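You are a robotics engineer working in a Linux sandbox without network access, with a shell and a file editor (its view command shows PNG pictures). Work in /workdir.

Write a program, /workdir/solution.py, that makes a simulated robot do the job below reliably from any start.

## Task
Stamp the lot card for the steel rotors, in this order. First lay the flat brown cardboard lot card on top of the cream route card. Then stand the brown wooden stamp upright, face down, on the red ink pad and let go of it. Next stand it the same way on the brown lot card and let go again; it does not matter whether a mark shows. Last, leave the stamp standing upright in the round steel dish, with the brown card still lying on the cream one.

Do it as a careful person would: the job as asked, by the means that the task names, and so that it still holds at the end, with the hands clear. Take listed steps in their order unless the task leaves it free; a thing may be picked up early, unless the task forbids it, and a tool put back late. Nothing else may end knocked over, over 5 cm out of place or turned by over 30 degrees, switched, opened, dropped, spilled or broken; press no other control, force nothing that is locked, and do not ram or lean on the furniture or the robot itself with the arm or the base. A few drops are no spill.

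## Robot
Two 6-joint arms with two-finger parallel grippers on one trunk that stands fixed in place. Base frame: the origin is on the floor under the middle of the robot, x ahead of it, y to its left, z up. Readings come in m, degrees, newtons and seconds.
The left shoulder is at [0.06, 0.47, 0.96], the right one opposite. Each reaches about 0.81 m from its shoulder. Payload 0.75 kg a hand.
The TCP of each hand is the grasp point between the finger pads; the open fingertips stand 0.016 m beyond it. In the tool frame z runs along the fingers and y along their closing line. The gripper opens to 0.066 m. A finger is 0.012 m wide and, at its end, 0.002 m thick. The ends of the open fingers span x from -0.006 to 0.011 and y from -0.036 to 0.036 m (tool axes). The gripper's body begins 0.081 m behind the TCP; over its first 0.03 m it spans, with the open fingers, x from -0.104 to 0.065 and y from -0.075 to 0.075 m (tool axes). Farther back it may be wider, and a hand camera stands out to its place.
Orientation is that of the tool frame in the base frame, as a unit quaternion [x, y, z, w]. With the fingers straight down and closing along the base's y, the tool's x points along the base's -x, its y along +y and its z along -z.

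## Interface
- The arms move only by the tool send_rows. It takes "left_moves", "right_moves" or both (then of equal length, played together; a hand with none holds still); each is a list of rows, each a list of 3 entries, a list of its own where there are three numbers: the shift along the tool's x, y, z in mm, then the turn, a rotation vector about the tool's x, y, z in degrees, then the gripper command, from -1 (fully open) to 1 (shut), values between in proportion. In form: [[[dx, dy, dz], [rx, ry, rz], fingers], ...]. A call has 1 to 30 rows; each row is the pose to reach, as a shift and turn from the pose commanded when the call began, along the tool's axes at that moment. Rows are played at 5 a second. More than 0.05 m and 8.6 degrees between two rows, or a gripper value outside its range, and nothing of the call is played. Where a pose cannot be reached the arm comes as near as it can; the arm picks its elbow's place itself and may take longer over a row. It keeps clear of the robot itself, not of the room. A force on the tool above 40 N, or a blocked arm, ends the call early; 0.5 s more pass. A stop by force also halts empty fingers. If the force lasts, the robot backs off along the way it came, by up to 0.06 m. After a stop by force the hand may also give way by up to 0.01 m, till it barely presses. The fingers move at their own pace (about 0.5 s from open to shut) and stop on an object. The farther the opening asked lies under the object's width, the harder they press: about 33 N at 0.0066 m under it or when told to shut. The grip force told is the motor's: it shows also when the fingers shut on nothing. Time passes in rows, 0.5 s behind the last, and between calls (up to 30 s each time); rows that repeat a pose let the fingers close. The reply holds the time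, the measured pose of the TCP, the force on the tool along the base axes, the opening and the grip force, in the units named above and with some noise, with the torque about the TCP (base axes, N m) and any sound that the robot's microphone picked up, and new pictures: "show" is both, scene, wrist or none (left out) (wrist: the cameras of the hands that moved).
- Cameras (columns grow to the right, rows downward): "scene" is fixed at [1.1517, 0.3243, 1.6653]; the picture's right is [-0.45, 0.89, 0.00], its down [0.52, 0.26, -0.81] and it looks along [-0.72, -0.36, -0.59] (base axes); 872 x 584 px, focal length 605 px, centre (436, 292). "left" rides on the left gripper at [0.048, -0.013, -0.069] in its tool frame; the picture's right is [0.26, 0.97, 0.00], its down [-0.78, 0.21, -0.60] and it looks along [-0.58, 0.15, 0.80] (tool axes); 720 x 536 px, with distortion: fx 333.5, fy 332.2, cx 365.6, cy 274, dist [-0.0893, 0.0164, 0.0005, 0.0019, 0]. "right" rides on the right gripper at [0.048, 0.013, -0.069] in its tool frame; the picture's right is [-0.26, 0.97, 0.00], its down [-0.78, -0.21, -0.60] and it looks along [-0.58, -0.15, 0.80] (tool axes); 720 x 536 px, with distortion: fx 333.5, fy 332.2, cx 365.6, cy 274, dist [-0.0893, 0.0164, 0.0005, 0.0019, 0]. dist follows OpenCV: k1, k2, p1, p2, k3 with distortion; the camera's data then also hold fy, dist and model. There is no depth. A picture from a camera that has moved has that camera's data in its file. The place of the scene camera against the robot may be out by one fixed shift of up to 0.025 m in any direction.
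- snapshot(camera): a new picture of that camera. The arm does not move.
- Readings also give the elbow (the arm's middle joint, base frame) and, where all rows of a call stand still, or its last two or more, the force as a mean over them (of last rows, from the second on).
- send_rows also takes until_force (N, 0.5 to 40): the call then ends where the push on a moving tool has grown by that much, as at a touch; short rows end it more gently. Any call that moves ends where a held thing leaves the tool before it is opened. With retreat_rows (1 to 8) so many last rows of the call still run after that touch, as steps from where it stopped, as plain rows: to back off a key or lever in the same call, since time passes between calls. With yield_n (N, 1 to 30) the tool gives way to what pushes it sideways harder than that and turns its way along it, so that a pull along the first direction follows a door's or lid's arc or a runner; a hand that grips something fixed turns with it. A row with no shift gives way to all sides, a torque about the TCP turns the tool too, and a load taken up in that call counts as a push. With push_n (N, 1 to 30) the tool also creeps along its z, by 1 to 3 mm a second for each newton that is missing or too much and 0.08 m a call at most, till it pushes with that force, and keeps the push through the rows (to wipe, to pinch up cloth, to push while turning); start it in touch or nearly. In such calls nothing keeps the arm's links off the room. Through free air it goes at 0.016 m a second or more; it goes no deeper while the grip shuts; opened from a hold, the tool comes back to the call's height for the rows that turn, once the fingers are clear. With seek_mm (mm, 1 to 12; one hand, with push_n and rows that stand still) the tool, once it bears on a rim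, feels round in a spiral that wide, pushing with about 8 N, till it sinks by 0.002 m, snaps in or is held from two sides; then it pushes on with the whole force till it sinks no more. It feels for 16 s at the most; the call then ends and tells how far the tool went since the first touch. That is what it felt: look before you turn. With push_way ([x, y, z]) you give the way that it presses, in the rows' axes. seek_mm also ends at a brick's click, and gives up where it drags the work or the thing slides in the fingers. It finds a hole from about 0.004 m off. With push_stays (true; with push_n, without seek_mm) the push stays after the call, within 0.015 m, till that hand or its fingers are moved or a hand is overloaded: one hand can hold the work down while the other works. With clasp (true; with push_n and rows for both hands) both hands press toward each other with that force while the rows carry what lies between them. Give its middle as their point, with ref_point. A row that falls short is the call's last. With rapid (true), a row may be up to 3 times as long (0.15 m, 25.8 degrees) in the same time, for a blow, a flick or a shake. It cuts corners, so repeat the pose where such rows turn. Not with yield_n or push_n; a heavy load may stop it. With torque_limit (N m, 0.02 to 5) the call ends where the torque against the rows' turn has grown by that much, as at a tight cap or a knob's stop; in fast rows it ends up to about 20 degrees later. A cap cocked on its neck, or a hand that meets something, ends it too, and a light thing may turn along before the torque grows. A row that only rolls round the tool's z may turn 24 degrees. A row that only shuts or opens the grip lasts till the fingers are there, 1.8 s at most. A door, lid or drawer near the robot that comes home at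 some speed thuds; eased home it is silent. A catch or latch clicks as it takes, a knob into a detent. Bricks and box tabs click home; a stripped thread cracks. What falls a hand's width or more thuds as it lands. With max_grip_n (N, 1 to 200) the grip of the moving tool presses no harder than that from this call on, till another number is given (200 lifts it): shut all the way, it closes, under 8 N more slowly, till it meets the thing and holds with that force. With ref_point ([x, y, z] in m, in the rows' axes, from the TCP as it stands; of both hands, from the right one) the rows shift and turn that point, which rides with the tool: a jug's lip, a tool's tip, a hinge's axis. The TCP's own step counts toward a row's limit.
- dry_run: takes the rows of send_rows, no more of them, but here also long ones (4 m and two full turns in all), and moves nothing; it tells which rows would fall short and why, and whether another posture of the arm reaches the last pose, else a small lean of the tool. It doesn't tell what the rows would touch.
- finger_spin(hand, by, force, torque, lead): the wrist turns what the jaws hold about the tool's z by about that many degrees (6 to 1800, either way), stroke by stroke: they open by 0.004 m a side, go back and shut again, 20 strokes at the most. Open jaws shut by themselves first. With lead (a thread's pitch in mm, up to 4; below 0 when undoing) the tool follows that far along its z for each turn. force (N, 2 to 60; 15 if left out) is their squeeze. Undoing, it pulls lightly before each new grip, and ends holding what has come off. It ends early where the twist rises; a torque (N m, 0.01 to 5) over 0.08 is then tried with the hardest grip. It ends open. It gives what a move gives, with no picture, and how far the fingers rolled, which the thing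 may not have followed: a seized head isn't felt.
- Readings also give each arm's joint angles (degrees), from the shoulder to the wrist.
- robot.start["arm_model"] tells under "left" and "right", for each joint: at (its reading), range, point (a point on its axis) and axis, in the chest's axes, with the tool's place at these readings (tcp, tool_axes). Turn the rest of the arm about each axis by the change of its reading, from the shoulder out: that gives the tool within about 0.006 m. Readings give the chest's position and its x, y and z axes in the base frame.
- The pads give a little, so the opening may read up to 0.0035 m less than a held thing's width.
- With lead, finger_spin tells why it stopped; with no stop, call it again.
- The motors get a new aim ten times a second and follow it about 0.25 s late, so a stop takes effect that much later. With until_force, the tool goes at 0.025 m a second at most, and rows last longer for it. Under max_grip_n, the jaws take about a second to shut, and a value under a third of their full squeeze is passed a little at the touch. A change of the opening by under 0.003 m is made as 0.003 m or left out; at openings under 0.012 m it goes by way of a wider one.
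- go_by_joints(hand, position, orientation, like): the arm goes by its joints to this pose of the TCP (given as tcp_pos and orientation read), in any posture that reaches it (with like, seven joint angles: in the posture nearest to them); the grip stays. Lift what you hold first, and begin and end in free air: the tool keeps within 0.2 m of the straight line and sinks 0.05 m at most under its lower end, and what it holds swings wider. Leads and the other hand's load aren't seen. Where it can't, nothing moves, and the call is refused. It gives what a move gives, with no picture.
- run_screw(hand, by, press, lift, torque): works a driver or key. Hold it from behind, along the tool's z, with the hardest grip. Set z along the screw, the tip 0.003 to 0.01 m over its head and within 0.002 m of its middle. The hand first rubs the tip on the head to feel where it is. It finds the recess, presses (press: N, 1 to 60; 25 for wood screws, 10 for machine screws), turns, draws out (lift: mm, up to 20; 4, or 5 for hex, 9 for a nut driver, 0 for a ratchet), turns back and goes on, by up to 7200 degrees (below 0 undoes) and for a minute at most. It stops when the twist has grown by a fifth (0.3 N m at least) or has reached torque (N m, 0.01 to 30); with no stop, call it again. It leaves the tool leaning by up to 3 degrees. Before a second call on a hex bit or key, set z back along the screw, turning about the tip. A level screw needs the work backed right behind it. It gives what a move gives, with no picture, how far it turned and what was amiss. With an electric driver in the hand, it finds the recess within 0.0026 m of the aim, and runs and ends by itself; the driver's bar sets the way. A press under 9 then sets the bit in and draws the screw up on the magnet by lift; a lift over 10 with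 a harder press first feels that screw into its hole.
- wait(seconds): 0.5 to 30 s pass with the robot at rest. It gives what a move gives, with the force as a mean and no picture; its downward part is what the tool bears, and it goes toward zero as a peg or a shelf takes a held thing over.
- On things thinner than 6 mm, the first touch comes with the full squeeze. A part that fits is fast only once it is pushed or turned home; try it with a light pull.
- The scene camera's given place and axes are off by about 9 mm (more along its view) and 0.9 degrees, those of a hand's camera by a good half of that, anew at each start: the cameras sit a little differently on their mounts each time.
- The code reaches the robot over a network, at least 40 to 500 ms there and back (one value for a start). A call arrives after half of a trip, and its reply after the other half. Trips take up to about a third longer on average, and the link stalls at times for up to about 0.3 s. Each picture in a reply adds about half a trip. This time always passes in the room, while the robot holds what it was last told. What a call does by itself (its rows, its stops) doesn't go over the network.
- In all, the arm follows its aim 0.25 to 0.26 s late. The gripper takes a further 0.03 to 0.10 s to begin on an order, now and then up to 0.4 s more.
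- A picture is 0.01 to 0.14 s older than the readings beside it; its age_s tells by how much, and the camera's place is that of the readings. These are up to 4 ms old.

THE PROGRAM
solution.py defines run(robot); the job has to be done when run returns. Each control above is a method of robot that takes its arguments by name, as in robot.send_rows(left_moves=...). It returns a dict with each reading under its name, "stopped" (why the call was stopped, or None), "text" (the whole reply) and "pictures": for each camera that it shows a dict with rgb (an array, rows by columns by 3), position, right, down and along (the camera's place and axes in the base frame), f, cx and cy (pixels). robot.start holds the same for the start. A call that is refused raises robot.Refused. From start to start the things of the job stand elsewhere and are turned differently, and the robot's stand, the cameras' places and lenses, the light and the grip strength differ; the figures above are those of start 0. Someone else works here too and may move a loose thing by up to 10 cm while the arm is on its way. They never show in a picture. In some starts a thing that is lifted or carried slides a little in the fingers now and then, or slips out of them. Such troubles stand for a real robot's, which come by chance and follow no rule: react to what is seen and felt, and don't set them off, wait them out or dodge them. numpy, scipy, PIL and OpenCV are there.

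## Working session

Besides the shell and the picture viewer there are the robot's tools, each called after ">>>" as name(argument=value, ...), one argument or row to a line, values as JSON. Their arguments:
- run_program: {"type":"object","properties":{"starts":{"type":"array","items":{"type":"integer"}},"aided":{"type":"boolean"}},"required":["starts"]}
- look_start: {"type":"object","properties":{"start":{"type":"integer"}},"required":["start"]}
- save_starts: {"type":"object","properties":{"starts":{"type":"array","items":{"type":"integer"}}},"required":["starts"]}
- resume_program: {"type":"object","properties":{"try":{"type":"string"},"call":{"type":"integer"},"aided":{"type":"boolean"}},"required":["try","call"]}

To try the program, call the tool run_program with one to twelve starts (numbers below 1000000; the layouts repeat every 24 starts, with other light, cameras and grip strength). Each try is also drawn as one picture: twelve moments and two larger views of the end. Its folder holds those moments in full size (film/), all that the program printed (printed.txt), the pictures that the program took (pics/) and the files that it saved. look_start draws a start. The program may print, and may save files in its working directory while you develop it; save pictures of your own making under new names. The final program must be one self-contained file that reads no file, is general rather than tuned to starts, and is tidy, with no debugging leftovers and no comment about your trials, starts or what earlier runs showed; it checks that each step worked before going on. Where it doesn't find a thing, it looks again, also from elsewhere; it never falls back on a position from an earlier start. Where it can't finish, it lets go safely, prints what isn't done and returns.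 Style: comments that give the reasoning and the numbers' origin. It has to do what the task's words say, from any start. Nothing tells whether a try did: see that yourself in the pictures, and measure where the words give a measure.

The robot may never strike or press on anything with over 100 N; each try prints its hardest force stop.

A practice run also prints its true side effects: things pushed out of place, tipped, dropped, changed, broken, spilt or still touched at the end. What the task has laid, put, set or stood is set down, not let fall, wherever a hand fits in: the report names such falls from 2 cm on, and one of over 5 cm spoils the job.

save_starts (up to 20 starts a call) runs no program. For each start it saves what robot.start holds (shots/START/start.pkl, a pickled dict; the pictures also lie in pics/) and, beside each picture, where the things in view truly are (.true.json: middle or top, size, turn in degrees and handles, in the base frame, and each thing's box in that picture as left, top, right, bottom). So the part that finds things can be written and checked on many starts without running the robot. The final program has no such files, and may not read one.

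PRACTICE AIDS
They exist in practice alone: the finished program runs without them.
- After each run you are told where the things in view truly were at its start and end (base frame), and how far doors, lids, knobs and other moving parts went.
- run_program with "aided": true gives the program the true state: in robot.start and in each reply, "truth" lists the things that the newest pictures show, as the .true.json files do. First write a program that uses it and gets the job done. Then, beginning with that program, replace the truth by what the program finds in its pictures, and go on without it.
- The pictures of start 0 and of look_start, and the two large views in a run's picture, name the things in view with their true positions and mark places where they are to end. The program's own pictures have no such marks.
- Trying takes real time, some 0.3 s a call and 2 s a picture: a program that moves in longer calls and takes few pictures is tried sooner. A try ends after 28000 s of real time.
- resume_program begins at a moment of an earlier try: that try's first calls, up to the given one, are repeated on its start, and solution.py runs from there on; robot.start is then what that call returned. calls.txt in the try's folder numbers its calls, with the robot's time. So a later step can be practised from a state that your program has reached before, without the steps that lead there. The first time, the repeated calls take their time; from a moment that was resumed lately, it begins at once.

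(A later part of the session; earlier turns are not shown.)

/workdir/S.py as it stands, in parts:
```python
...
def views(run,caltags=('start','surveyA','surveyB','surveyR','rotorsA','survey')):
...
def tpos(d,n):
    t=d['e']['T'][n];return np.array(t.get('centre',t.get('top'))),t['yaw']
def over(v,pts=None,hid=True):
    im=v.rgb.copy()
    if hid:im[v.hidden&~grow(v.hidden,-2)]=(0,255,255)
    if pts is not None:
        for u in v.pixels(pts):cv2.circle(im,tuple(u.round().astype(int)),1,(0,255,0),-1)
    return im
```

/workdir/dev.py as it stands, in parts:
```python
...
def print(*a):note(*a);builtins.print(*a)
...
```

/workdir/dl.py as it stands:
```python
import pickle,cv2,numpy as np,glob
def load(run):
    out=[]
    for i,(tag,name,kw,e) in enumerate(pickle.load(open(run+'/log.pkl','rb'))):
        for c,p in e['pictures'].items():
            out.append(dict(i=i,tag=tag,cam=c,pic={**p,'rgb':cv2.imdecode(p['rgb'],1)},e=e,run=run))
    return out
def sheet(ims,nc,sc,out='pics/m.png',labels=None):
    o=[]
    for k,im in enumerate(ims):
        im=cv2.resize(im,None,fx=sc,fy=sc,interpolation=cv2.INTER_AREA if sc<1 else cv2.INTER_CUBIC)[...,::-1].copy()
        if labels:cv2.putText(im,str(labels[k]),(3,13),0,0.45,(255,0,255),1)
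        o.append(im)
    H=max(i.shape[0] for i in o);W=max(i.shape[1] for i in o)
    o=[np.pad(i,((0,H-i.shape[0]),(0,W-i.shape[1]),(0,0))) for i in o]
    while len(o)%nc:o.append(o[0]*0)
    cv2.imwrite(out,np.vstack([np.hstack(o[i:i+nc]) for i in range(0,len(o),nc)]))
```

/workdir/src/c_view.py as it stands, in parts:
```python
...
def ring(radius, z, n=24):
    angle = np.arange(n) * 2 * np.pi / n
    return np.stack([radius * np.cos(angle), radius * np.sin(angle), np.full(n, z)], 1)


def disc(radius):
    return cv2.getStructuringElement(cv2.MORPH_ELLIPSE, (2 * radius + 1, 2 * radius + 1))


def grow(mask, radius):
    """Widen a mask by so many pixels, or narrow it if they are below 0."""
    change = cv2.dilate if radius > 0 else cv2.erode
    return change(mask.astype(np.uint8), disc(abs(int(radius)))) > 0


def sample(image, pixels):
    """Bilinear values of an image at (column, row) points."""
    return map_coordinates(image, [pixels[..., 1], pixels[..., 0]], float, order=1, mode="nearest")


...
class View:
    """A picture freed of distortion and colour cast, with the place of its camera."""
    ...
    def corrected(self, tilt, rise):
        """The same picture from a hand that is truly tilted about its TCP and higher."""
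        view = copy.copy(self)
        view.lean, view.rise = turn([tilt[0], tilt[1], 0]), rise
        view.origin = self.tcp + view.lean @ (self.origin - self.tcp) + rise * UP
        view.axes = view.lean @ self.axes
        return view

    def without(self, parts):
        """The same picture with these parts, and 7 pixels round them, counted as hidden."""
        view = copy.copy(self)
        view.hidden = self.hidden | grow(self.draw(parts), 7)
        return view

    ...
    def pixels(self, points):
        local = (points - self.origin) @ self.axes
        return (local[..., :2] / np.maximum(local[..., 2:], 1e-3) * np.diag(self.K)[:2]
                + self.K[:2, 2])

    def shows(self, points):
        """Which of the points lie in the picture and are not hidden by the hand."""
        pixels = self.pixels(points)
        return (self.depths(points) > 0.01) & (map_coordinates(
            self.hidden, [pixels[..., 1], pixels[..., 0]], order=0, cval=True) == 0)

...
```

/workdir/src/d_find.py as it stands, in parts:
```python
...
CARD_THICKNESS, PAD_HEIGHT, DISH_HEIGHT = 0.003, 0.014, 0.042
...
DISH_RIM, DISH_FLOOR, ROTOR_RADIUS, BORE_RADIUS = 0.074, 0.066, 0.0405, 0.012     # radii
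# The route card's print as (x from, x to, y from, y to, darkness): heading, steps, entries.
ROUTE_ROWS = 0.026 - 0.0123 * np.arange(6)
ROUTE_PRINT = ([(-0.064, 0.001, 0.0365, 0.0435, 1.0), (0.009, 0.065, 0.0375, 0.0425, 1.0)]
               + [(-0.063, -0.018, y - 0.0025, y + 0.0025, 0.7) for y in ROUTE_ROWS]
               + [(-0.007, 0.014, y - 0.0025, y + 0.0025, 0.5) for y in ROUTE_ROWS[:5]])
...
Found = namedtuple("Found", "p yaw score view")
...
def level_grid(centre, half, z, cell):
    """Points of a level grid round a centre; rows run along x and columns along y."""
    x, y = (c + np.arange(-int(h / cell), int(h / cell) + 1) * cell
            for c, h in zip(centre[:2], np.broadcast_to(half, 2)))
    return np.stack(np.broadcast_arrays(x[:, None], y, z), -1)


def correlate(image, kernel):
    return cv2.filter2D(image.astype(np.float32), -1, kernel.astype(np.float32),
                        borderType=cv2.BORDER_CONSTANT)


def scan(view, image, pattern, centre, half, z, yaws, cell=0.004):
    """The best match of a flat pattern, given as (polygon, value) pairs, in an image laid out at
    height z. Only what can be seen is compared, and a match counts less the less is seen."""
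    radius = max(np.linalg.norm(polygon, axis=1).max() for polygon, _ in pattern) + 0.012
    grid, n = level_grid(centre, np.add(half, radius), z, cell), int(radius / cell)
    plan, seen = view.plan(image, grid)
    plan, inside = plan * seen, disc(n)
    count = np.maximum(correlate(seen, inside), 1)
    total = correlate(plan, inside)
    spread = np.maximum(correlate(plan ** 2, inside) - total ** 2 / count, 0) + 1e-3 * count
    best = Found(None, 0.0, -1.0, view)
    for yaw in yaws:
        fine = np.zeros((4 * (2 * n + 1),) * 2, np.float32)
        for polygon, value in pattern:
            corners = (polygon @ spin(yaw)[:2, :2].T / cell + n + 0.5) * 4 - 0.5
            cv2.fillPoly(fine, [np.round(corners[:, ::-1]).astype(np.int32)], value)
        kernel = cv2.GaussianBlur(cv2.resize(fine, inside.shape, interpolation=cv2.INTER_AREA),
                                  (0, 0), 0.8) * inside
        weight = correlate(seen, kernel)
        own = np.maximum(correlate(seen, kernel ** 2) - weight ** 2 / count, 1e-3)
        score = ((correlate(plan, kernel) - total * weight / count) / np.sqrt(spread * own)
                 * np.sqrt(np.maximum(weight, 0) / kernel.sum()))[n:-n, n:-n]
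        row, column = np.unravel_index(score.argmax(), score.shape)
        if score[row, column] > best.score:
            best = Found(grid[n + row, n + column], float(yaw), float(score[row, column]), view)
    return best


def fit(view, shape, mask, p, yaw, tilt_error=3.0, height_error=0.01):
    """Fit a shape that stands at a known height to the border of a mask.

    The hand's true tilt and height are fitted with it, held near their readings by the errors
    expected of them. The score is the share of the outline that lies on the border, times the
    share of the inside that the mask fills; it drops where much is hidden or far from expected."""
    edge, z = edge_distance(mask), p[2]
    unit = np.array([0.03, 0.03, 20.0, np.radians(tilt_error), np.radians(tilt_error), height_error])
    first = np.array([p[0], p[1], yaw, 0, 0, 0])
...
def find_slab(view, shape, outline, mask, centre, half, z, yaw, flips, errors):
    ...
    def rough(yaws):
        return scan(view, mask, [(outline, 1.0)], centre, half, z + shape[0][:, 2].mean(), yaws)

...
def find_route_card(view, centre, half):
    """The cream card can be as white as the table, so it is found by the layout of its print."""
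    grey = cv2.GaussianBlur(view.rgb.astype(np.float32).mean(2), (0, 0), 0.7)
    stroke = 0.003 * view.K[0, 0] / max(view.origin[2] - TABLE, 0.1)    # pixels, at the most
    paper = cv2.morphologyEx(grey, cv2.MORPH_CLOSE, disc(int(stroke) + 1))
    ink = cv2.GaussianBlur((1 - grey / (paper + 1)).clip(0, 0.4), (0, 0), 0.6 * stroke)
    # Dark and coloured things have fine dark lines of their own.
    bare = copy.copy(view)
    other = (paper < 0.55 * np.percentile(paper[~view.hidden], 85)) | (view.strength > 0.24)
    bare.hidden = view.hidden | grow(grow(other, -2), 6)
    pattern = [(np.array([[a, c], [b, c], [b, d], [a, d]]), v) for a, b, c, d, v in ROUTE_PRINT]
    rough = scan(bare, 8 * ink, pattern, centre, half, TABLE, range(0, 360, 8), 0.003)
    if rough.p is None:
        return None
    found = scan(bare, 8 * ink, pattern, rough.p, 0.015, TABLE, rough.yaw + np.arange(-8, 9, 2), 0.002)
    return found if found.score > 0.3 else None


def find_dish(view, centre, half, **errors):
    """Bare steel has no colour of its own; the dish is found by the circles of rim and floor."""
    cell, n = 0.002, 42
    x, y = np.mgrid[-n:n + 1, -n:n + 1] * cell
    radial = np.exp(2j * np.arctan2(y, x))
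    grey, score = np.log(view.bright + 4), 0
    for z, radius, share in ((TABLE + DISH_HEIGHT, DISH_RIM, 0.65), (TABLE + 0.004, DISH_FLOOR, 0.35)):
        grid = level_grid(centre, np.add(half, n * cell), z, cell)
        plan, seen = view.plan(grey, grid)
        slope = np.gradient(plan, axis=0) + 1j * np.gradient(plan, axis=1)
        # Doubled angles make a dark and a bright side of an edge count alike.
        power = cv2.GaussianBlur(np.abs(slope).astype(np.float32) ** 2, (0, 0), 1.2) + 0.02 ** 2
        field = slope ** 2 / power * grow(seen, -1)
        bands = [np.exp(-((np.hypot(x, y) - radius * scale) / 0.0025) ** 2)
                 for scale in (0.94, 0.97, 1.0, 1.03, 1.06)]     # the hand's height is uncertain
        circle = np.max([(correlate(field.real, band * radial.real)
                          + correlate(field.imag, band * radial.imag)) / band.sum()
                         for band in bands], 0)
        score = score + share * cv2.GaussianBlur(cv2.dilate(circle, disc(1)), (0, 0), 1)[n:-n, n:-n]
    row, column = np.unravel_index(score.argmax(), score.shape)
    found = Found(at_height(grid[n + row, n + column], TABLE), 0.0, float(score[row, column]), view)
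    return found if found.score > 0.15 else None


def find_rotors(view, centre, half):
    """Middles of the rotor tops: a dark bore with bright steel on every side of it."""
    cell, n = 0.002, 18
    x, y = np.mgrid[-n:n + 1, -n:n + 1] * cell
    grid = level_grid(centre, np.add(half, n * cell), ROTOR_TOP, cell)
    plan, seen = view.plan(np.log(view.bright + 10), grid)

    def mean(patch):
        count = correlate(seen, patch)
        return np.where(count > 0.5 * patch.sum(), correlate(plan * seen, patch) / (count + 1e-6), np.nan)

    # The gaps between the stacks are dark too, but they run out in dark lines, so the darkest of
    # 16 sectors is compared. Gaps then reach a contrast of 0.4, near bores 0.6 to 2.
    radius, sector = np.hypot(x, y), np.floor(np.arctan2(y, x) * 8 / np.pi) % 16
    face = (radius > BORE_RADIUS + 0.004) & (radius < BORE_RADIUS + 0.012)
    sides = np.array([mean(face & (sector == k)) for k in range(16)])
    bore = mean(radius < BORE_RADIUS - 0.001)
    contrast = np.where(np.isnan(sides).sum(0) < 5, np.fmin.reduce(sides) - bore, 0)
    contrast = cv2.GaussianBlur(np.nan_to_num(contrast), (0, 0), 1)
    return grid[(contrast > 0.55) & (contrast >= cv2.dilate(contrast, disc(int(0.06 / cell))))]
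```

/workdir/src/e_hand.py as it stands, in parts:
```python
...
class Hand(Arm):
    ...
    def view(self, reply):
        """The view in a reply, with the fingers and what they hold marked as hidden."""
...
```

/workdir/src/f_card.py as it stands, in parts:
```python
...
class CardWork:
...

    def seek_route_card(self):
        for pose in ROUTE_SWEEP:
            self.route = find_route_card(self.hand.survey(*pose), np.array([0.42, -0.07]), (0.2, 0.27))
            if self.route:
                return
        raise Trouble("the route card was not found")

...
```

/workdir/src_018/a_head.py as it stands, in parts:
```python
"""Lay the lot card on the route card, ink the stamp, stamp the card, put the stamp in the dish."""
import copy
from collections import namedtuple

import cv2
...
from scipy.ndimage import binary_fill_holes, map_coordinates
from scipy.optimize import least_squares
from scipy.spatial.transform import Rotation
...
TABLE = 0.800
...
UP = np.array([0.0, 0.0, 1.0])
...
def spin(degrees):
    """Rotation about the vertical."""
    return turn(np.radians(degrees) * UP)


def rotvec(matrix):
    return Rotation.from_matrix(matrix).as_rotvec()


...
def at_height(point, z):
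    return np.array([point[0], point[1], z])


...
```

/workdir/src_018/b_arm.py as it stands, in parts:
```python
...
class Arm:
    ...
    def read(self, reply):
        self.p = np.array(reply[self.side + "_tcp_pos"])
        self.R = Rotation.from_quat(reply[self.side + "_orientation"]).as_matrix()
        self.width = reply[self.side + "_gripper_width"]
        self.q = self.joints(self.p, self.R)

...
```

View /workdir/pics/m.png

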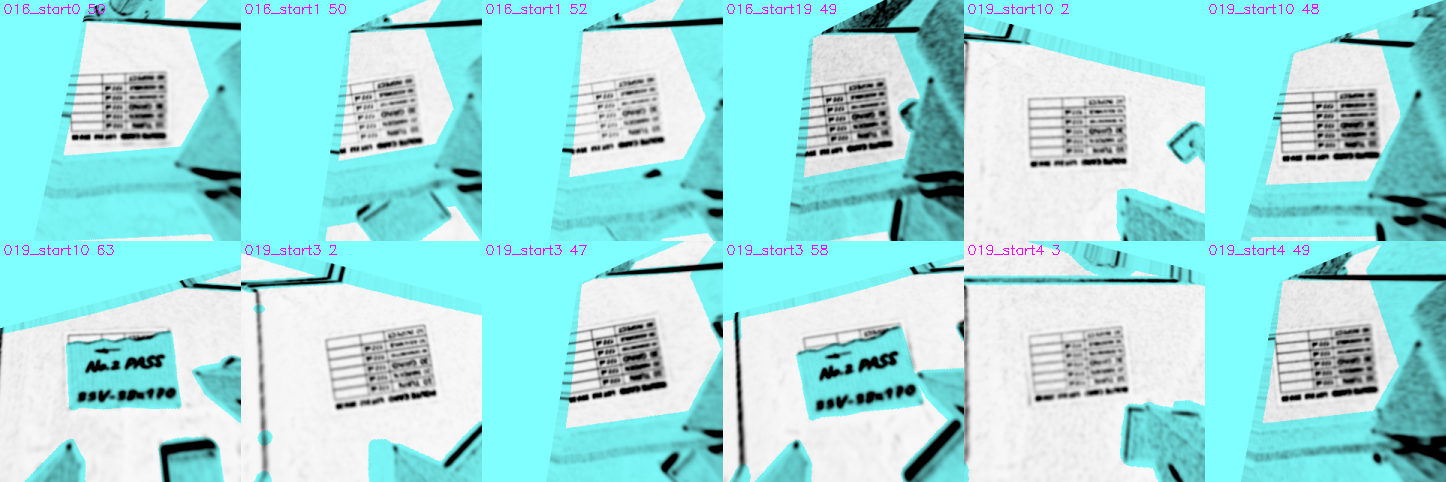

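```bash
cd /workdir; python - <<'E'
def sub(f,a,b):
    s=open(f).read();assert s.count(a)==1,(f,a,s.count(a));open(f,'w').write(s.replace(a,b))
f='src/d_find.py'
s=open(f).read()
i=s.index('def scan(');j=s.index('def fit(')
s=s[:i]+'''def scan(view, image, patterns, centre, half, z, yaws, cell=0.004):
    """Where flat patterns, each a list of (polygon, value) pairs, together best match an image
    laid out at height z. Only what can be seen is compared; the less, the less a match counts."""
    radius = max(np.linalg.norm(polygon, axis=1).max() for polygon, _ in patterns[0]) + 0.012
    grid, n = level_grid(centre, np.add(half, radius), z, cell), int(radius / cell)
    plan, seen = view.plan(image, grid)
    plan, inside = plan * seen, disc(n)
    count = np.maximum(correlate(seen, inside), 1)
    total = correlate(plan, inside)
    spread = np.maximum(correlate(plan ** 2, inside) - total ** 2 / count, 0) + 1e-3 * count

    def match(pattern, yaw):
        fine = np.zeros((4 * (2 * n + 1),) * 2, np.float32)
        for polygon, value in pattern:
            corners = (polygon @ spin(yaw)[:2, :2].T / cell + n + 0.5) * 4 - 0.5
            cv2.fillPoly(fine, [np.round(corners[:, ::-1]).astype(np.int32)], value)
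        kernel = cv2.GaussianBlur(cv2.resize(fine, inside.shape, interpolation=cv2.INTER_AREA),
                                  (0, 0), 0.8) * inside
        weight = correlate(seen, kernel)
        own = np.maximum(correlate(seen, kernel ** 2) - weight ** 2 / count, 1e-3)
        return ((correlate(plan, kernel) - total * weight / count) / np.sqrt(spread * own)
                * np.sqrt(np.maximum(weight, 0) / kernel.sum()))[n:-n, n:-n]

    best = Found(centre, 0.0, -1.0, view)
    for yaw in yaws:
        score = np.mean([match(pattern, yaw) for pattern in patterns], 0)
        row, column = np.unravel_index(score.argmax(), score.shape)
        if score[row, column] > best.score:
            best = Found(grid[n + row, n + column], float(yaw), float(score[row, column]), view)
    return best


'''+s[j:]
open(f,'w').write(s)
sub(f,'scan(view, mask, [(outline, 1.0)], centre','scan(view, mask, [[(outline, 1.0)]], centre')
sub(f,'''    pattern = [(np.array([[a, c], [b, c], [b, d], [a, d]]), v) for a, b, c, d, v in ROUTE_PRINT]
    rough = scan(bare, 8 * ink, pattern, centre, half, TABLE, range(0, 360, 8), 0.003)
    if rough.p is None:
        return None
    found = scan(bare, 8 * ink, pattern, rough.p, 0.015, TABLE, rough.yaw + np.arange(-8, 9, 2), 0.002)
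    return found if found.score > 0.3 else None
''','''    # Any dark line passes for the heading, so the rows under it also have to match by themselves.
    whole = [(np.array([[a, c], [b, c], [b, d], [a, d]]), v) for a, b, c, d, v in ROUTE_PRINT]
    patterns = [whole, whole[2:]]
    rough = scan(bare, 8 * ink, patterns, centre, half, TABLE, range(0, 360, 8), 0.003)
    found = scan(bare, 8 * ink, patterns, rough.p, 0.015, TABLE, rough.yaw + np.arange(-8, 9, 2), 0.002)
    return found if found.score > 0.38 else None
''')
E
cat > t3.py <<'E'
from S import *
import sys,time
src=open('src/d_find.py').read().replace('found.score > 0.38','True');exec(src)
for r in sorted(glob.glob('runs/019*')+glob.glob('runs/016*')):
  o=[]
  for d in views(r):
    if d['cam']!='right' or not any(k in d['tag'] for k in('seek_route','lay','covered')):continue
    if d['i']>100:continue
    P,yaw=tpos(d,'route card');v=d['v'];t=time.time()
    f=find_route_card(v,np.array([0.42,-0.07]),(0.2,0.27))
    o.append('%s %.2f %s'%(d['tag'][:4],f.score,((f.p-P)[:2]*1000).round()))
  print(r[5:],*o,'%.1fs'%(time.time()-t))
E
python t3.py
cat > t4.py <<'E'
from S import *
import sys,re
# hand error at set-down vs. estimates
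for r in sorted(sum((glob.glob('runs/'+a+'*') for a in sys.argv[1:]),[])):
    L=pickle.load(open(r+'/log.pkl','rb'));N=open(r+'/notes.txt').read().split('\n');loc=sight=None
    for l in N:
        m=re.match(r' #(\d+) (\S+) (ink p|dish|lot c) (\S+) err\((\S+) (\S+)\)',l)
        if m and m[2]=='locate':loc=np.array([float(m[5]),float(m[6])]);nm=m[3]
        if m and 'sight' in m[2]:sight=np.array([float(m[5]),float(m[6])]);sc=m[4]
        m=re.match(r' #(\d+) touch',l)
        if m and loc is not None:
            e=L[int(m[1])][3];h=(np.array(e['left_tcp_pos'])-e['T']['inspection stamp']['centre'])[:2]*1000
            print(r[5:],nm,'hand',h.round(),'locate-hand',(loc-h).round(),'sight-hand',(sight-h).round(),sc,'mean',((loc+sight)/2-h).round())
E
python t4.py 019
```

```text
016_start0 lay 0.70 [-19.  -4.] 0.6s
016_start1 lay 0.62 [-5. 11.] lay 0.60 [-6. 11.] 0.6s
016_start19 lay 0.63 [-2. -5.] 0.6s
019_start10 seek 0.61 [ 14. -10.] lay 0.65 [7. 5.] cove 0.31 [ 278. -209.] 0.6s
019_start3 seek 0.52 [10. 26.] lay 0.61 [ 1. 12.] cove 0.32 [ 247. -171.] 0.7s
019_start4 seek 0.69 [  3. -10.] lay 0.65 [ 3. -1.] cove 0.26 [ 227. -149.] 0.6s
019_start6 seek 0.54 [-3. 15.] lay 0.63 [-2.  3.] cove 0.31 [256. 141.] 0.6s
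019_start7 seek 0.64 [12. -4.] lay 0.65 [4. 6.] cove 0.43 [277. 118.] 0.7s
019_start8 seek 0.56 [24. -1.] lay 0.59 [ 4. 17.] lay 0.59 [ 3. 15.] cove 0.29 [10. 47.] 0.6s
019_start10 ink p hand [ 1. -5.] locate-hand [4. 3.] sight-hand [ 5. -9.] 0.97 mean [ 4. -3.]
019_start10 lot c hand [-1. -8.] locate-hand [-1.  3.] sight-hand [2. 2.] 0.77 mean [1. 3.]
019_start10 dish hand [-2. -4.] locate-hand [ 3. -5.] sight-hand [ -5. -13.] 0.27 mean [-1. -9.]
019_start3 ink p hand [-1. -7.] locate-hand [ 6. -2.] sight-hand [-2. -3.] 0.79 mean [ 2. -2.]
019_start3 lot c hand [ -2. -13.] locate-hand [1. 1.] sight-hand [ 2. -4.] 0.95 mean [ 1. -1.]
019_start3 dish hand [  1. -10.] locate-hand [13. 13.] sight-hand [27. 19.] 0.31 mean [20. 16.]
019_start4 ink p hand [0. 8.] locate-hand [13. -3.] sight-hand [ 8. -0.] 0.52 mean [10. -2.]
019_start4 ink p hand [5. 3.] locate-hand [8. 2.] sight-hand [9. 7.] 0.91 mean [8. 4.]
019_start4 lot c hand [5. 1.] locate-hand [-2.  4.] sight-hand [5. 1.] 0.93 mean [1. 3.]
019_start4 dish hand [3. 8.] locate-hand [ -7. -13.] sight-hand [-25. -19.] 0.27 mean [-16. -16.]
019_start6 ink p hand [ 1. -4.] locate-hand [5. 5.] sight-hand [ 3. -4.] 0.99 mean [4. 0.]
019_start6 lot c hand [ 2. -7.] locate-hand [1. 7.] sight-hand [-2.  5.] 0.73 mean [-1.  6.]
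019_start6 dish hand [ 5. -2.] locate-hand [-0.  2.] sight-hand [-0.  2.] 0.26 mean [-0.  2.]
019_start7 ink p hand [ 4. -3.] locate-hand [1. 6.] sight-hand [-4.  6.] 0.83 mean [-2.  6.]
019_start7 lot c hand [ 1. -1.] locate-hand [-2.  0.] sight-hand [ 1. -1.] 0.73 mean [-1. -0.]
019_start7 dish hand [-5.  4.] locate-hand [  1. -18.] sight-hand [-17. -18.] 0.31 mean [ -8. -18.]
019_start8 ink p hand [ 6. -0.] locate-hand [4. 4.] sight-hand [-3. -6.] 0.98 mean [ 0. -1.]
019_start8 lot c hand [ 4. -1.] locate-hand [-6.  2.] sight-hand [-1.  1.] 0.51 mean [-4.  2.]
```

```bash
cd /workdir; cat > v10.py <<'E'
from S import *
ims=[];lab=[];keep=[]
for r in sorted(glob.glob('runs/019*')+glob.glob('runs/018*')):
  L=pickle.load(open(r+'/log.pkl','rb'))
  for d in views(r):
    if d['cam']!='left':continue
    P,_=tpos(d,'dish');v=d['v']
    pts=ring(DISH_RIM,DISH_HEIGHT)+at_height(P,TABLE)
    if v.shows(pts).mean()<0.6 or np.linalg.norm(v.origin-P)>0.33:continue
    if not any(k in d['tag'] for k in('locate','sight','carry')):continue
    keep.append((r[5:],d['i'],d['tag'],v.__dict__,P))
    if 'sight' in d['tag'] and len(ims)<6 or d['tag']=='locate' and len(ims)%2==0 and len(ims)<6:
        u=v.pixels(pts);c=u.mean(0).astype(int);im=np.pad(v.rgb,((200,200),(200,200),(0,0)))[c[1]+60:c[1]+340,c[0]+20:c[0]+380];ims.append(im);lab.append('%s %d'%(r[5:],d['i']))
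pickle.dump(keep,open('/tmp/dish.pkl','wb'));print([(k[0][9:],k[1],k[2][-6:]) for k in keep])
sheet(ims,3,1.3,labels=lab)
E
python v10.py
```

```text
[('0', 127, 'locate'), ('0', 141, '/carry'), ('0', 155, 'locate'), ('14', 135, 'locate'), ('14', 161, 'locate'), ('10', 127, 'locate'), ('10', 155, 'locate'), ('3', 125, 'locate'), ('3', 154, 'locate'), ('4', 149, 'locate'), ('4', 162, '/sight'), ('4', 176, 'locate'), ('6', 70, 'locate'), ('6', 126, 'locate'), ('6', 152, 'locate'), ('7', 79, 'locate'), ('7', 137, 'locate'), ('7', 166, 'locate'), ('8', 122, 'locate'), ('8', 136, 'locate'), ('8', 150, 'locate'), ('8', 164, 'locate'), ('8', 178, 'locate')]
```

View /workdir/pics/m.png

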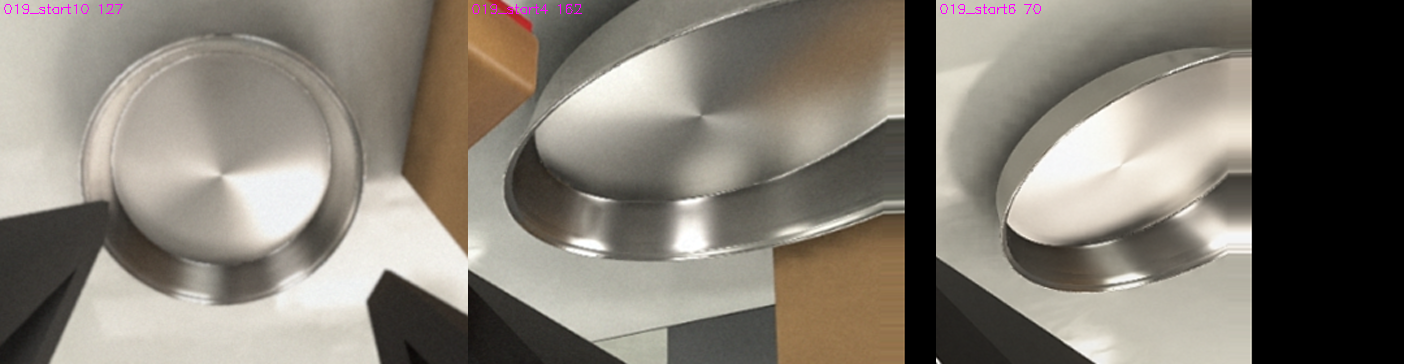

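```bash
cd /workdir; cat > t5.py <<'E'
from S import *
import time,re
from scipy.optimize import minimize
keep=[]
for r in sorted(glob.glob('runs/019*')+glob.glob('runs/018*')):
  L=pickle.load(open(r+'/log.pkl','rb'))
  last=[i for i,l in enumerate(L) if 'touch_down' in l[0]][-1];e=L[last][3];h=(np.array(e['left_tcp_pos'])-e['T']['inspection stamp']['centre'])[:2]
  if r.endswith('t8'):continue
  for d in views(r):
    if d['cam']!='left':continue
    P,_=tpos(d,'dish');v=d['v']
    pts=ring(DISH_RIM,DISH_HEIGHT)+at_height(P,TABLE)
    sh=v.shows(pts).mean()
    if sh<0.3 or 'take' in d['tag'] or d['tag']=='start':continue
    held=len(d['e'].get('held',[]))>0
    if held and not last-16<d['i']<last:continue
    if not held and sh<0.7:continue
    keep.append((r[5:],d['i'],'HELD' if held else d['tag'][-6:],v.__dict__,P,h,sh))
pickle.dump(keep,open('/tmp/dish.pkl','wb'));print(len(keep))
E
python t5.py; cat > t6.py <<'E'
from S import *
import time
from scipy.optimize import minimize
keep=pickle.load(open('/tmp/dish.pkl','rb'))
def V(dd):v=View.__new__(View);v.__dict__=dd;return v
GEO=np.array([0.074,0.042,0.066,0.004])
def fields(view,blur):
    grey=np.log(view.bright+4)
    slope=np.gradient(grey,axis=1)+1j*np.gradient(grey,axis=0)
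    field=slope**2/(cv2.GaussianBlur(np.abs(slope).astype(np.float32)**2,(0,0),2)+0.012**2)*~grow(view.hidden,2)
    return [cv2.GaussianBlur(np.float32(p),(0,0),blur) for p in(field.real,field.imag)]
def match(seen,spots,F,geo=GEO):
    circles=np.array([ring(geo[0],geo[1],60),ring(geo[2],geo[3],60)])
    pts=spots[...,None,None,:]+circles
    px=seen.pixels(pts);z=px@[1,1j];t=np.roll(z,1,-1)-np.roll(z,-1,-1);n=-t**2/(np.abs(t)**2+1e-9)
    val=sample(F[0],px)*n.real+sample(F[1],px)*n.imag
    return val.mean(-1)@[0.6,0.4]
def fit_dish(view,rough,geo=GEO,tilt_error=3.0,height_error=0.01):
    F=fields(view,2.5);unit=np.array([np.radians(tilt_error)]*2+[height_error])
    ray=(rough+0.02*UP-view.origin)@view.axes
    def state(x):
        seen=view.corrected(x[2:4]*unit[:2],x[4]*unit[2]);d=seen.axes@ray
        return seen,seen.origin+d*(TABLE+0.02-seen.origin[2])/d[2]-0.02*UP+[0.005*x[0],0.005*x[1],0]
    g=np.stack(np.meshgrid(*[np.arange(-3,3.1,0.75)]*2),-1).reshape(-1,2);c=[]
    for a in(-2,-1,0,1,2):
      for b in(-2,-1,0,1,2):
        for h in(-1,0,1):
            seen,p=state(np.array([0,0,a,b,h]));s=match(seen,p+np.c_[0.005*g,np.zeros(len(g))],F,geo)
            c.append((s.max()-0.004*(a*a+b*b+h*h),np.r_[g[s.argmax()],a,b,h]))
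    x=max(c,key=lambda t:t[0])[1];F=fields(view,1.2)
    o=minimize(lambda x:0.004*x[2:]@x[2:]-match(*state(x),F,geo),x,method='Nelder-Mead',options=dict(initial_simplex=x+np.vstack([np.zeros(5),0.4*np.eye(5)]),xatol=0.05,fatol=1e-3))
    seen,p=state(o.x);return Found(p,0,-o.fun,seen)
if __name__=='__main__':
  ims=[];lab=[]
  for n,i,tag,dd,P,h,sh in keep:
    v=V(dd);f=find_dish(v,P,0.1)
    if not f:print(n,i,tag,'none');continue
    t=time.time();g=fit_dish(v,f.p)
    print(n[9:],i,tag,'%.1f d%.2f'%(sh,np.linalg.norm(v.origin-P)),'%.2f'%f.score,((f.p-P)[:2]*1000-h*1000).round(),'-> %.2f'%g.score,((g.p-P)[:2]*1000-h*1000).round(),np.degrees(rotvec(g.view.lean))[:2].round(1),round(g.view.rise*1000),'%.1fs'%(time.time()-t))
    if tag=='HELD':
        ims.append(over(g.view,np.vstack([ring(GEO[0],GEO[1],60),ring(GEO[2],GEO[3],60)])+g.p)[:400]);lab.append(n)
  sheet(ims[:6],2,0.85,labels=lab)
E
python t6.py | grep -v survey
```

```text
35
0 65 sweep 1.0 d0.48 0.87 [18. -4.] -> 1.04 [8. 7.] [1.6 1.8] 5 0.1s
0 67 sweep 0.8 d0.39 0.78 [20.  0.] -> 0.92 [12.  2.] [0.3 2. ] 5 0.1s
0 127 locate 1.0 d0.25 0.75 [26.  4.] -> 0.95 [12.  3.] [-0.3  3.6] 0 0.1s
0 141 HELD 0.6 d0.24 0.32 [  8. -10.] -> 0.36 [49. 24.] [ 0.3 -6.2] 11 0.1s
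0 155 locate 1.0 d0.24 0.70 [26.  4.] -> 0.98 [11.  6.] [0.6 4.8] 3 0.1s
14 65 sweep 1.0 d0.45 0.77 [-23.   0.] -> 0.95 [ 7. -9.] [-2.  -4.3] 4 0.1s
14 67 sweep 1.0 d0.36 0.85 [-23.   2.] -> 0.96 [-12.   8.] [ 0.4 -2.2] 2 0.1s
14 135 locate 0.9 d0.27 0.72 [-17.  -2.] -> 0.93 [-14.  -5.] [-1.  -0.4] 4 0.1s
14 148 HELD 0.6 d0.21 0.37 [-15.   2.] -> 0.45 [-8.  4.] [-2.9 -1.3] 11 0.1s
14 161 locate 0.9 d0.25 0.72 [-17.  -2.] -> 0.92 [-18.   1.] [1.1 1. ] 6 0.1s
10 127 locate 1.0 d0.26 0.74 [ 2. -4.] -> 0.86 [ 0. -5.] [-0.2  0.7] -1 0.1s
10 140 HELD 0.4 d0.21 0.26 [ -4. -12.] -> 0.34 [-4.  2.] [0.5 0.9] 10 0.1s
10 155 locate 1.0 d0.25 0.76 [ 4. -4.] -> 0.93 [9. 4.] [ 2.4 -1.9] -2 0.1s
3 125 locate 0.9 d0.26 0.82 [13. 12.] -> 1.00 [7. 2.] [-3.3  1.8] 2 0.1s
3 139 HELD 0.4 d0.20 0.32 [27. 20.] -> 0.44 [40. 55.] [ 5.9 -0.3] -1 0.1s
3 154 locate 0.8 d0.25 0.65 [11. 12.] -> 0.94 [-4.  6.] [-2.1  4.7] 3 0.1s
4 149 locate 0.9 d0.28 0.68 [ -7. -14.] -> 0.93 [-9. -0.] [3.6 0.1] 2 0.1s
4 162 HELD 0.6 d0.23 0.27 [-25. -20.] -> 0.43 [-2. -1.] [ 0.4 -2.7] 9 0.1s
4 176 locate 0.9 d0.26 0.68 [ -7. -14.] -> 0.88 [-2. -5.] [ 2.3 -1.6] 2 0.1s
6 126 locate 1.0 d0.25 0.76 [1. 2.] -> 0.97 [13.  6.] [ 1.1 -3.6] -1 0.1s
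6 139 HELD 0.4 d0.19 0.26 [1. 2.] -> 0.36 [28. 39.] [ 3.2 -3. ] 11 0.1s
6 152 locate 1.0 d0.24 0.72 [1. 2.] -> 1.00 [0. 4.] [0.4 0.2] 3 0.1s
7 137 locate 1.0 d0.26 0.71 [  0. -18.] -> 0.98 [ 1. -7.] [ 2.6 -0.6] 1 0.1s
7 151 HELD 0.6 d0.21 0.31 [-18. -18.] -> 0.45 [-4. -0.] [ 2.9 -2.7] 0 0.1s
7 166 locate 1.0 d0.25 0.67 [  3. -16.] -> 0.85 [-11.  -6.] [2.3 4.4] 11 0.1s
```

View /workdir/pics/m.png

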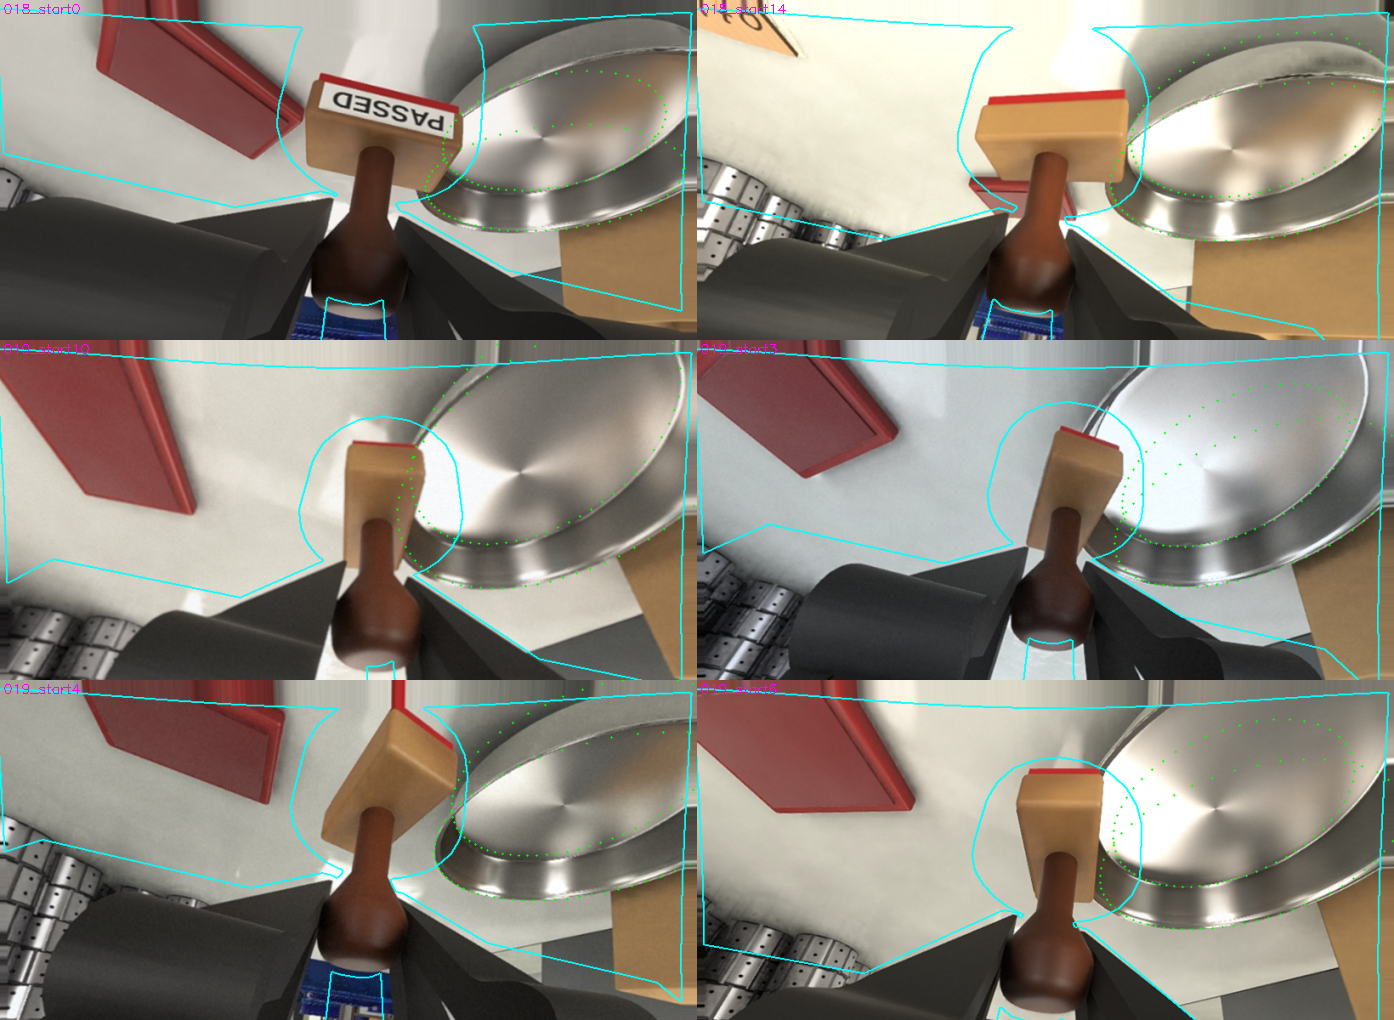

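```bash
cd /workdir; python - <<'E'
s=open('t6.py').read()
s=s.replace('''    return val.mean(-1)@[0.6,0.4]''','''    # the floor shows only through the rim
    k=(geo[1]-geo[3])/(seen.origin[2]-TABLE-geo[3]);thr=pts+k*(seen.origin-pts)-spots[...,None,None,:]
    vis=seen.shows(pts);vis[...,1,:]&=np.hypot(thr[...,1,:,0],thr[...,1,:,1])<geo[0]-0.002
    w=np.abs(t)**PW;w=w/w.mean((-1,-2),keepdims=True)*vis
    return (val*w).sum((-1,-2))/np.maximum(w.sum((-1,-2)),MINW)''')
s=s.replace("def V(dd)","import sys\nPW=float(sys.argv[1]);MINW=float(sys.argv[2])\ndef V(dd)")
open('t6.py','w').write(s)
E
for a in "1 50" "0 50" "1 35"; do echo $a; python t6.py $a | grep HELD; done; python t6.py 1 50 | grep locate
```

```text
1 50
0 141 HELD 0.6 d0.24 0.32 [  8. -10.] -> 0.73 [ 4. -4.] [-0.6  1.3] 2 0.2s
14 148 HELD 0.6 d0.21 0.37 [-15.   2.] -> 0.73 [-12.   7.] [-3.6 -0.2] 16 0.2s
10 140 HELD 0.4 d0.21 0.26 [ -4. -12.] -> 0.67 [-4. -0.] [0.4 0.3] 9 0.2s
3 139 HELD 0.4 d0.20 0.32 [27. 20.] -> 0.88 [ 5. -0.] [-6.9  5.6] 12 0.2s
4 162 HELD 0.6 d0.23 0.27 [-25. -20.] -> 0.79 [-13.  -4.] [ 1. -3.] -1 0.2s
6 139 HELD 0.4 d0.19 0.26 [1. 2.] -> 0.57 [ 7. -3.] [-4.1  0.5] 15 0.2s
7 151 HELD 0.6 d0.21 0.31 [-18. -18.] -> 0.79 [-4. -0.] [ 2.8 -2.4] 1 0.2s
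0 50
0 141 HELD 0.6 d0.24 0.32 [  8. -10.] -> 0.67 [ 5. -4.] [-0.8  0.9] 3 0.2s
14 148 HELD 0.6 d0.21 0.37 [-15.   2.] -> 0.79 [-16.   0.] [-3.   0.8] 6 0.2s
10 140 HELD 0.4 d0.21 0.26 [ -4. -12.] -> 0.76 [-3.  0.] [-1.4  0.1] 14 0.2s
3 139 HELD 0.4 d0.20 0.32 [27. 20.] -> 0.86 [5. 0.] [-6.8  5.8] 12 0.2s
4 162 HELD 0.6 d0.23 0.27 [-25. -20.] -> 0.75 [-2. -1.] [ 0.4 -2.9] 9 0.2s
6 139 HELD 0.4 d0.19 0.26 [1. 2.] -> 0.69 [ 4. -2.] [-4.2 -1.1] 10 0.2s
7 151 HELD 0.6 d0.21 0.31 [-18. -18.] -> 0.75 [-4.  0.] [ 2.8 -2.4] 1 0.2s
1 35
0 141 HELD 0.6 d0.24 0.32 [  8. -10.] -> 0.73 [ 4. -4.] [-0.6  1.3] 2 0.1s
14 148 HELD 0.6 d0.21 0.37 [-15.   2.] -> 0.73 [-12.   7.] [-3.6 -0.2] 16 0.1s
10 140 HELD 0.4 d0.21 0.26 [ -4. -12.] -> 0.73 [-4. -0.] [0.5 0.1] 9 0.2s
3 139 HELD 0.4 d0.20 0.32 [27. 20.] -> 0.92 [ 5. -0.] [-6.9  5.6] 12 0.2s
4 162 HELD 0.6 d0.23 0.27 [-25. -20.] -> 0.79 [-13.  -4.] [ 1. -3.] -1 0.2s
6 139 HELD 0.4 d0.19 0.26 [1. 2.] -> 0.71 [-13.   2.] [-4.2  3.4] 16 0.2s
7 151 HELD 0.6 d0.21 0.31 [-18. -18.] -> 0.79 [-4. -0.] [ 2.8 -2.4] 1 0.2s
0 127 locate 1.0 d0.25 0.75 [26.  4.] -> 0.95 [12.  3.] [-0.3  3.5] 0 0.2s
0 155 locate 1.0 d0.24 0.70 [26.  4.] -> 1.01 [11.  4.] [-0.1  4.8] 3 0.2s
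14 135 locate 0.9 d0.27 0.72 [-17.  -2.] -> 0.94 [-13.  -4.] [-0.8 -0.9] 3 0.2s
14 161 locate 0.9 d0.25 0.72 [-17.  -2.] -> 0.95 [-17.   0.] [0.9 0.6] 5 0.2s
10 127 locate 1.0 d0.26 0.74 [ 2. -4.] -> 0.89 [-0. -6.] [-0.4  0.9] 0 0.1s
10 155 locate 1.0 d0.25 0.76 [ 4. -4.] -> 0.89 [-0. -4.] [-0.1  1.1] 0 0.1s
3 125 locate 0.9 d0.26 0.82 [13. 12.] -> 0.83 [5. 6.] [-2.2  2.3] 13 0.1s
3 154 locate 0.8 d0.25 0.65 [11. 12.] -> 0.90 [-9.  9.] [-1.2  6.7] 6 0.2s
4 149 locate 0.9 d0.28 0.68 [ -7. -14.] -> 0.92 [  1. -15.] [-0.4 -2.6] 0 0.2s
4 176 locate 0.9 d0.26 0.68 [ -7. -14.] -> 0.92 [ 0. -6.] [ 2.3 -2.4] 0 0.2s
6 126 locate 1.0 d0.25 0.76 [1. 2.] -> 0.95 [13.  5.] [ 1.  -3.6] -1 0.2s
6 152 locate 1.0 d0.24 0.72 [1. 2.] -> 1.00 [1. 3.] [0.2 0. ] 2 0.1s
7 137 locate 1.0 d0.26 0.71 [  0. -18.] -> 0.88 [-10.  -1.] [4.  3.3] 7 0.2s
7 166 locate 1.0 d0.25 0.67 [  3. -16.] -> 0.87 [-11.  -4.] [3.  4.3] 11 0.2s
```

```bash
cd /workdir; python - <<'E'
f='src/d_find.py'
s=open(f).read()
i=s.index('def find_dish(');j=s.index('def find_rotors(')
s=s[:i]+'''def find_dish(view, centre, half, tilt_error=3.0, height_error=0.01):
    """Bare steel has no colour of its own; the dish is found by the circles of rim and floor."""
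    grey = np.log(view.bright + 4)
    slope = np.gradient(grey, axis=1) + 1j * np.gradient(grey, axis=0)
    # Doubled angles make a dark and a bright side of an edge count alike.
    power = cv2.GaussianBlur(np.abs(slope).astype(np.float32) ** 2, (0, 0), 2) + 0.012 ** 2
    edges = slope ** 2 / power * ~grow(view.hidden, 2)
    coarse, fine = ([cv2.GaussianBlur(np.float32(part), (0, 0), blur) for part in (edges.real, edges.imag)]
                    for blur in (3.0, 1.2))
    circles = np.array([ring(DISH_RIM, DISH_HEIGHT, 60), ring(DISH_FLOOR, 0.004, 60)])

    def match(seen, spots, field):
        """How well edges run along the circles. The floor shows only through the rim."""
        points = spots[..., None, None, :] + circles
        pixels = seen.pixels(points)
        along = (np.roll(pixels, 1, -2) - np.roll(pixels, -1, -2)) @ [1, 1j]
        across = -along ** 2 / (np.abs(along) ** 2 + 1e-9)
        value = sample(field[0], pixels) * across.real + sample(field[1], pixels) * across.imag
        sight = seen.origin - points
        through = circles + sight * (DISH_HEIGHT - circles[..., 2:]) / sight[..., 2:]
        shown = seen.shows(points) & (np.hypot(through[..., 0], through[..., 1]) < DISH_RIM + 1e-4)
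        return (value * shown).sum((-1, -2)) / np.maximum(shown.sum((-1, -2)), 50)

    def best_spot(seen, p, half, cell):
        spots = level_grid(p, half, TABLE, cell).reshape(-1, 3)
        scores = match(seen, spots, coarse)
        return scores.max(), spots[scores.argmax()]

    def state(x):
        """The hand's errors, and a shift from where the rough find then comes to lie."""
        seen = view.corrected(np.radians(tilt_error) * x[:2], height_error * x[2])
        line = seen.lean @ (rough + 0.02 * UP - view.origin)
        p = seen.origin + line * (TABLE + 0.02 - seen.origin[2]) / line[2]
        return seen, at_height(p[:2] + 0.005 * x[3:], TABLE)

    def doubt(x):
        return 0.004 * x[:3] @ x[:3]

    rough, starts = best_spot(view, centre, half, 0.006)[1], []
    for errors in itertools.product(range(-2, 3), range(-2, 3), range(-1, 2)):
        x = np.r_[errors, 0.0, 0.0]
        seen, p = state(x)
        score, spot = best_spot(seen, p, 0.016, 0.004)
        starts.append((score - 0.5 * doubt(x), np.r_[errors, (spot - p)[:2] / 0.005]))
    x = max(starts, key=lambda start: start[0])[1]
    best = minimize(lambda x: doubt(x) - match(*state(x), fine), x, method="Nelder-Mead",
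                    options={"initial_simplex": x + 0.4 * np.eye(6, 5), "xatol": 0.05, "fatol": 1e-3})
    seen, p = state(best.x)
    return Found(p, 0.0, min(-best.fun, 1.0), seen) if -best.fun > 0.55 else None


'''+s[j:]
open(f,'w').write(s)
f='src/a_head.py';s=open(f).read()
s=s.replace('import copy\n','import copy\nimport itertools\n').replace('import least_squares','import least_squares, minimize');open(f,'w').write(s)
E
cat > t6.py <<'E'
from S import *
import time
exec(open('src/d_find.py').read().replace('-best.fun > 0.55','True'))
keep=pickle.load(open('/tmp/dish.pkl','rb'))
def V(dd):v=View.__new__(View);v.__dict__=dd;return v
for n,i,tag,dd,P,h,sh in keep:
    v=V(dd);t=time.time();far=tag[-5:] in('sweep','urvey')
    g=find_dish(v,np.array([0.42,0.07]),(0.24,0.42),tilt_error=1) if far else find_dish(v,P+[0.03,-0.05,0],0.14);t=time.time()-t
    w=v.without([np.vstack([ring(0.08,0),ring(0.08,0.045)])+g.p]) if 0 else g.view.without([np.vstack([ring(0.08,0),ring(0.08,0.045)])+g.p])
    b=find_dish(w,np.array([0.42,0.07]),(0.24,0.42),tilt_error=1) if far else find_dish(w,P,0.14)
    print(n[9:],i,tag,'%.1f'%sh,'%.2f'%g.score,((g.p-P)[:2]*1000-h*1000).round(),'%.1fs'%t,'false %.2f'%b.score,end=' | ' if far else '\n')
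E
python t6.py
```

```text
0 65 sweep 1.0 1.00 [11.  5.] 0.6s false 0.68 | 0 67 sweep 0.8 1.00 [16.  2.] 0.5s false 0.43 | 0 127 locate 1.0 0.92 [12. 15.] 0.3s false 0.24
0 141 HELD 0.6 0.65 [ 6. -3.] 0.3s false 0.27
0 155 locate 1.0 1.00 [10.  7.] 0.2s false 0.22
14 65 sweep 1.0 0.89 [-6.  3.] 0.6s false 0.35 | 14 67 sweep 1.0 0.94 [-13.   7.] 0.6s false 0.30 | 14 135 locate 0.9 0.93 [-1.  5.] 0.2s false 0.41
14 148 HELD 0.6 0.79 [-15.   0.] 0.2s false 0.16
14 161 locate 0.9 0.85 [-7. -9.] 0.2s false 0.28
10 66 survey 0.9 1.00 [-11.  10.] 0.5s false 0.41 | 10 68 survey 0.8 0.96 [-1. -1.] 0.4s false 0.34 | 10 127 locate 1.0 0.90 [-2. -5.] 0.2s false 0.24
10 140 HELD 0.4 0.70 [ 8. -8.] 0.3s false 0.28
10 155 locate 1.0 0.90 [ 1. -4.] 0.2s false 0.31
3 61 survey 0.8 0.99 [19.  5.] 0.5s false 0.59 | 3 63 survey 0.8 0.88 [21. -4.] 0.5s false 0.35 | 3 125 locate 0.9 0.90 [ 4. 14.] 0.2s false 0.24
3 139 HELD 0.4 0.81 [ 2. -3.] 0.2s false 0.11
3 154 locate 0.8 1.00 [4. 1.] 0.2s false 0.19
4 64 survey 1.0 1.00 [-10.  -1.] 0.4s false 0.37 | 4 66 survey 0.8 0.84 [-15.  -5.] 0.4s false 0.37 | 4 149 locate 0.9 0.91 [  1. -14.] 0.2s false 0.26
4 162 HELD 0.6 0.70 [-6.  3.] 0.3s false 0.32
4 176 locate 0.9 1.00 [-7. -2.] 0.2s false 0.21
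6 64 survey 0.8 0.99 [-37.  11.] 0.6s false 0.35 | 6 66 survey 1.0 1.00 [-1. -1.] 0.5s false 0.28 | 6 126 locate 1.0 1.00 [ 1. -2.] 0.2s false 0.21
6 139 HELD 0.4 0.77 [ 9. -3.] 0.2s false 0.22
6 152 locate 1.0 0.97 [-9.  6.] 0.2s false 0.23
7 73 survey 1.0 1.00 [  1. -16.] 0.6s false 0.46 | 7 75 survey 1.0 0.89 [  4. -16.] 0.4s false 0.37 | 7 137 locate 1.0 0.89 [-10.  -1.] 0.2s false 0.22
7 151 HELD 0.6 0.74 [-4. -1.] 0.2s false 0.34
7 166 locate 1.0 0.94 [-6. -4.] 0.2s false 0.21
```

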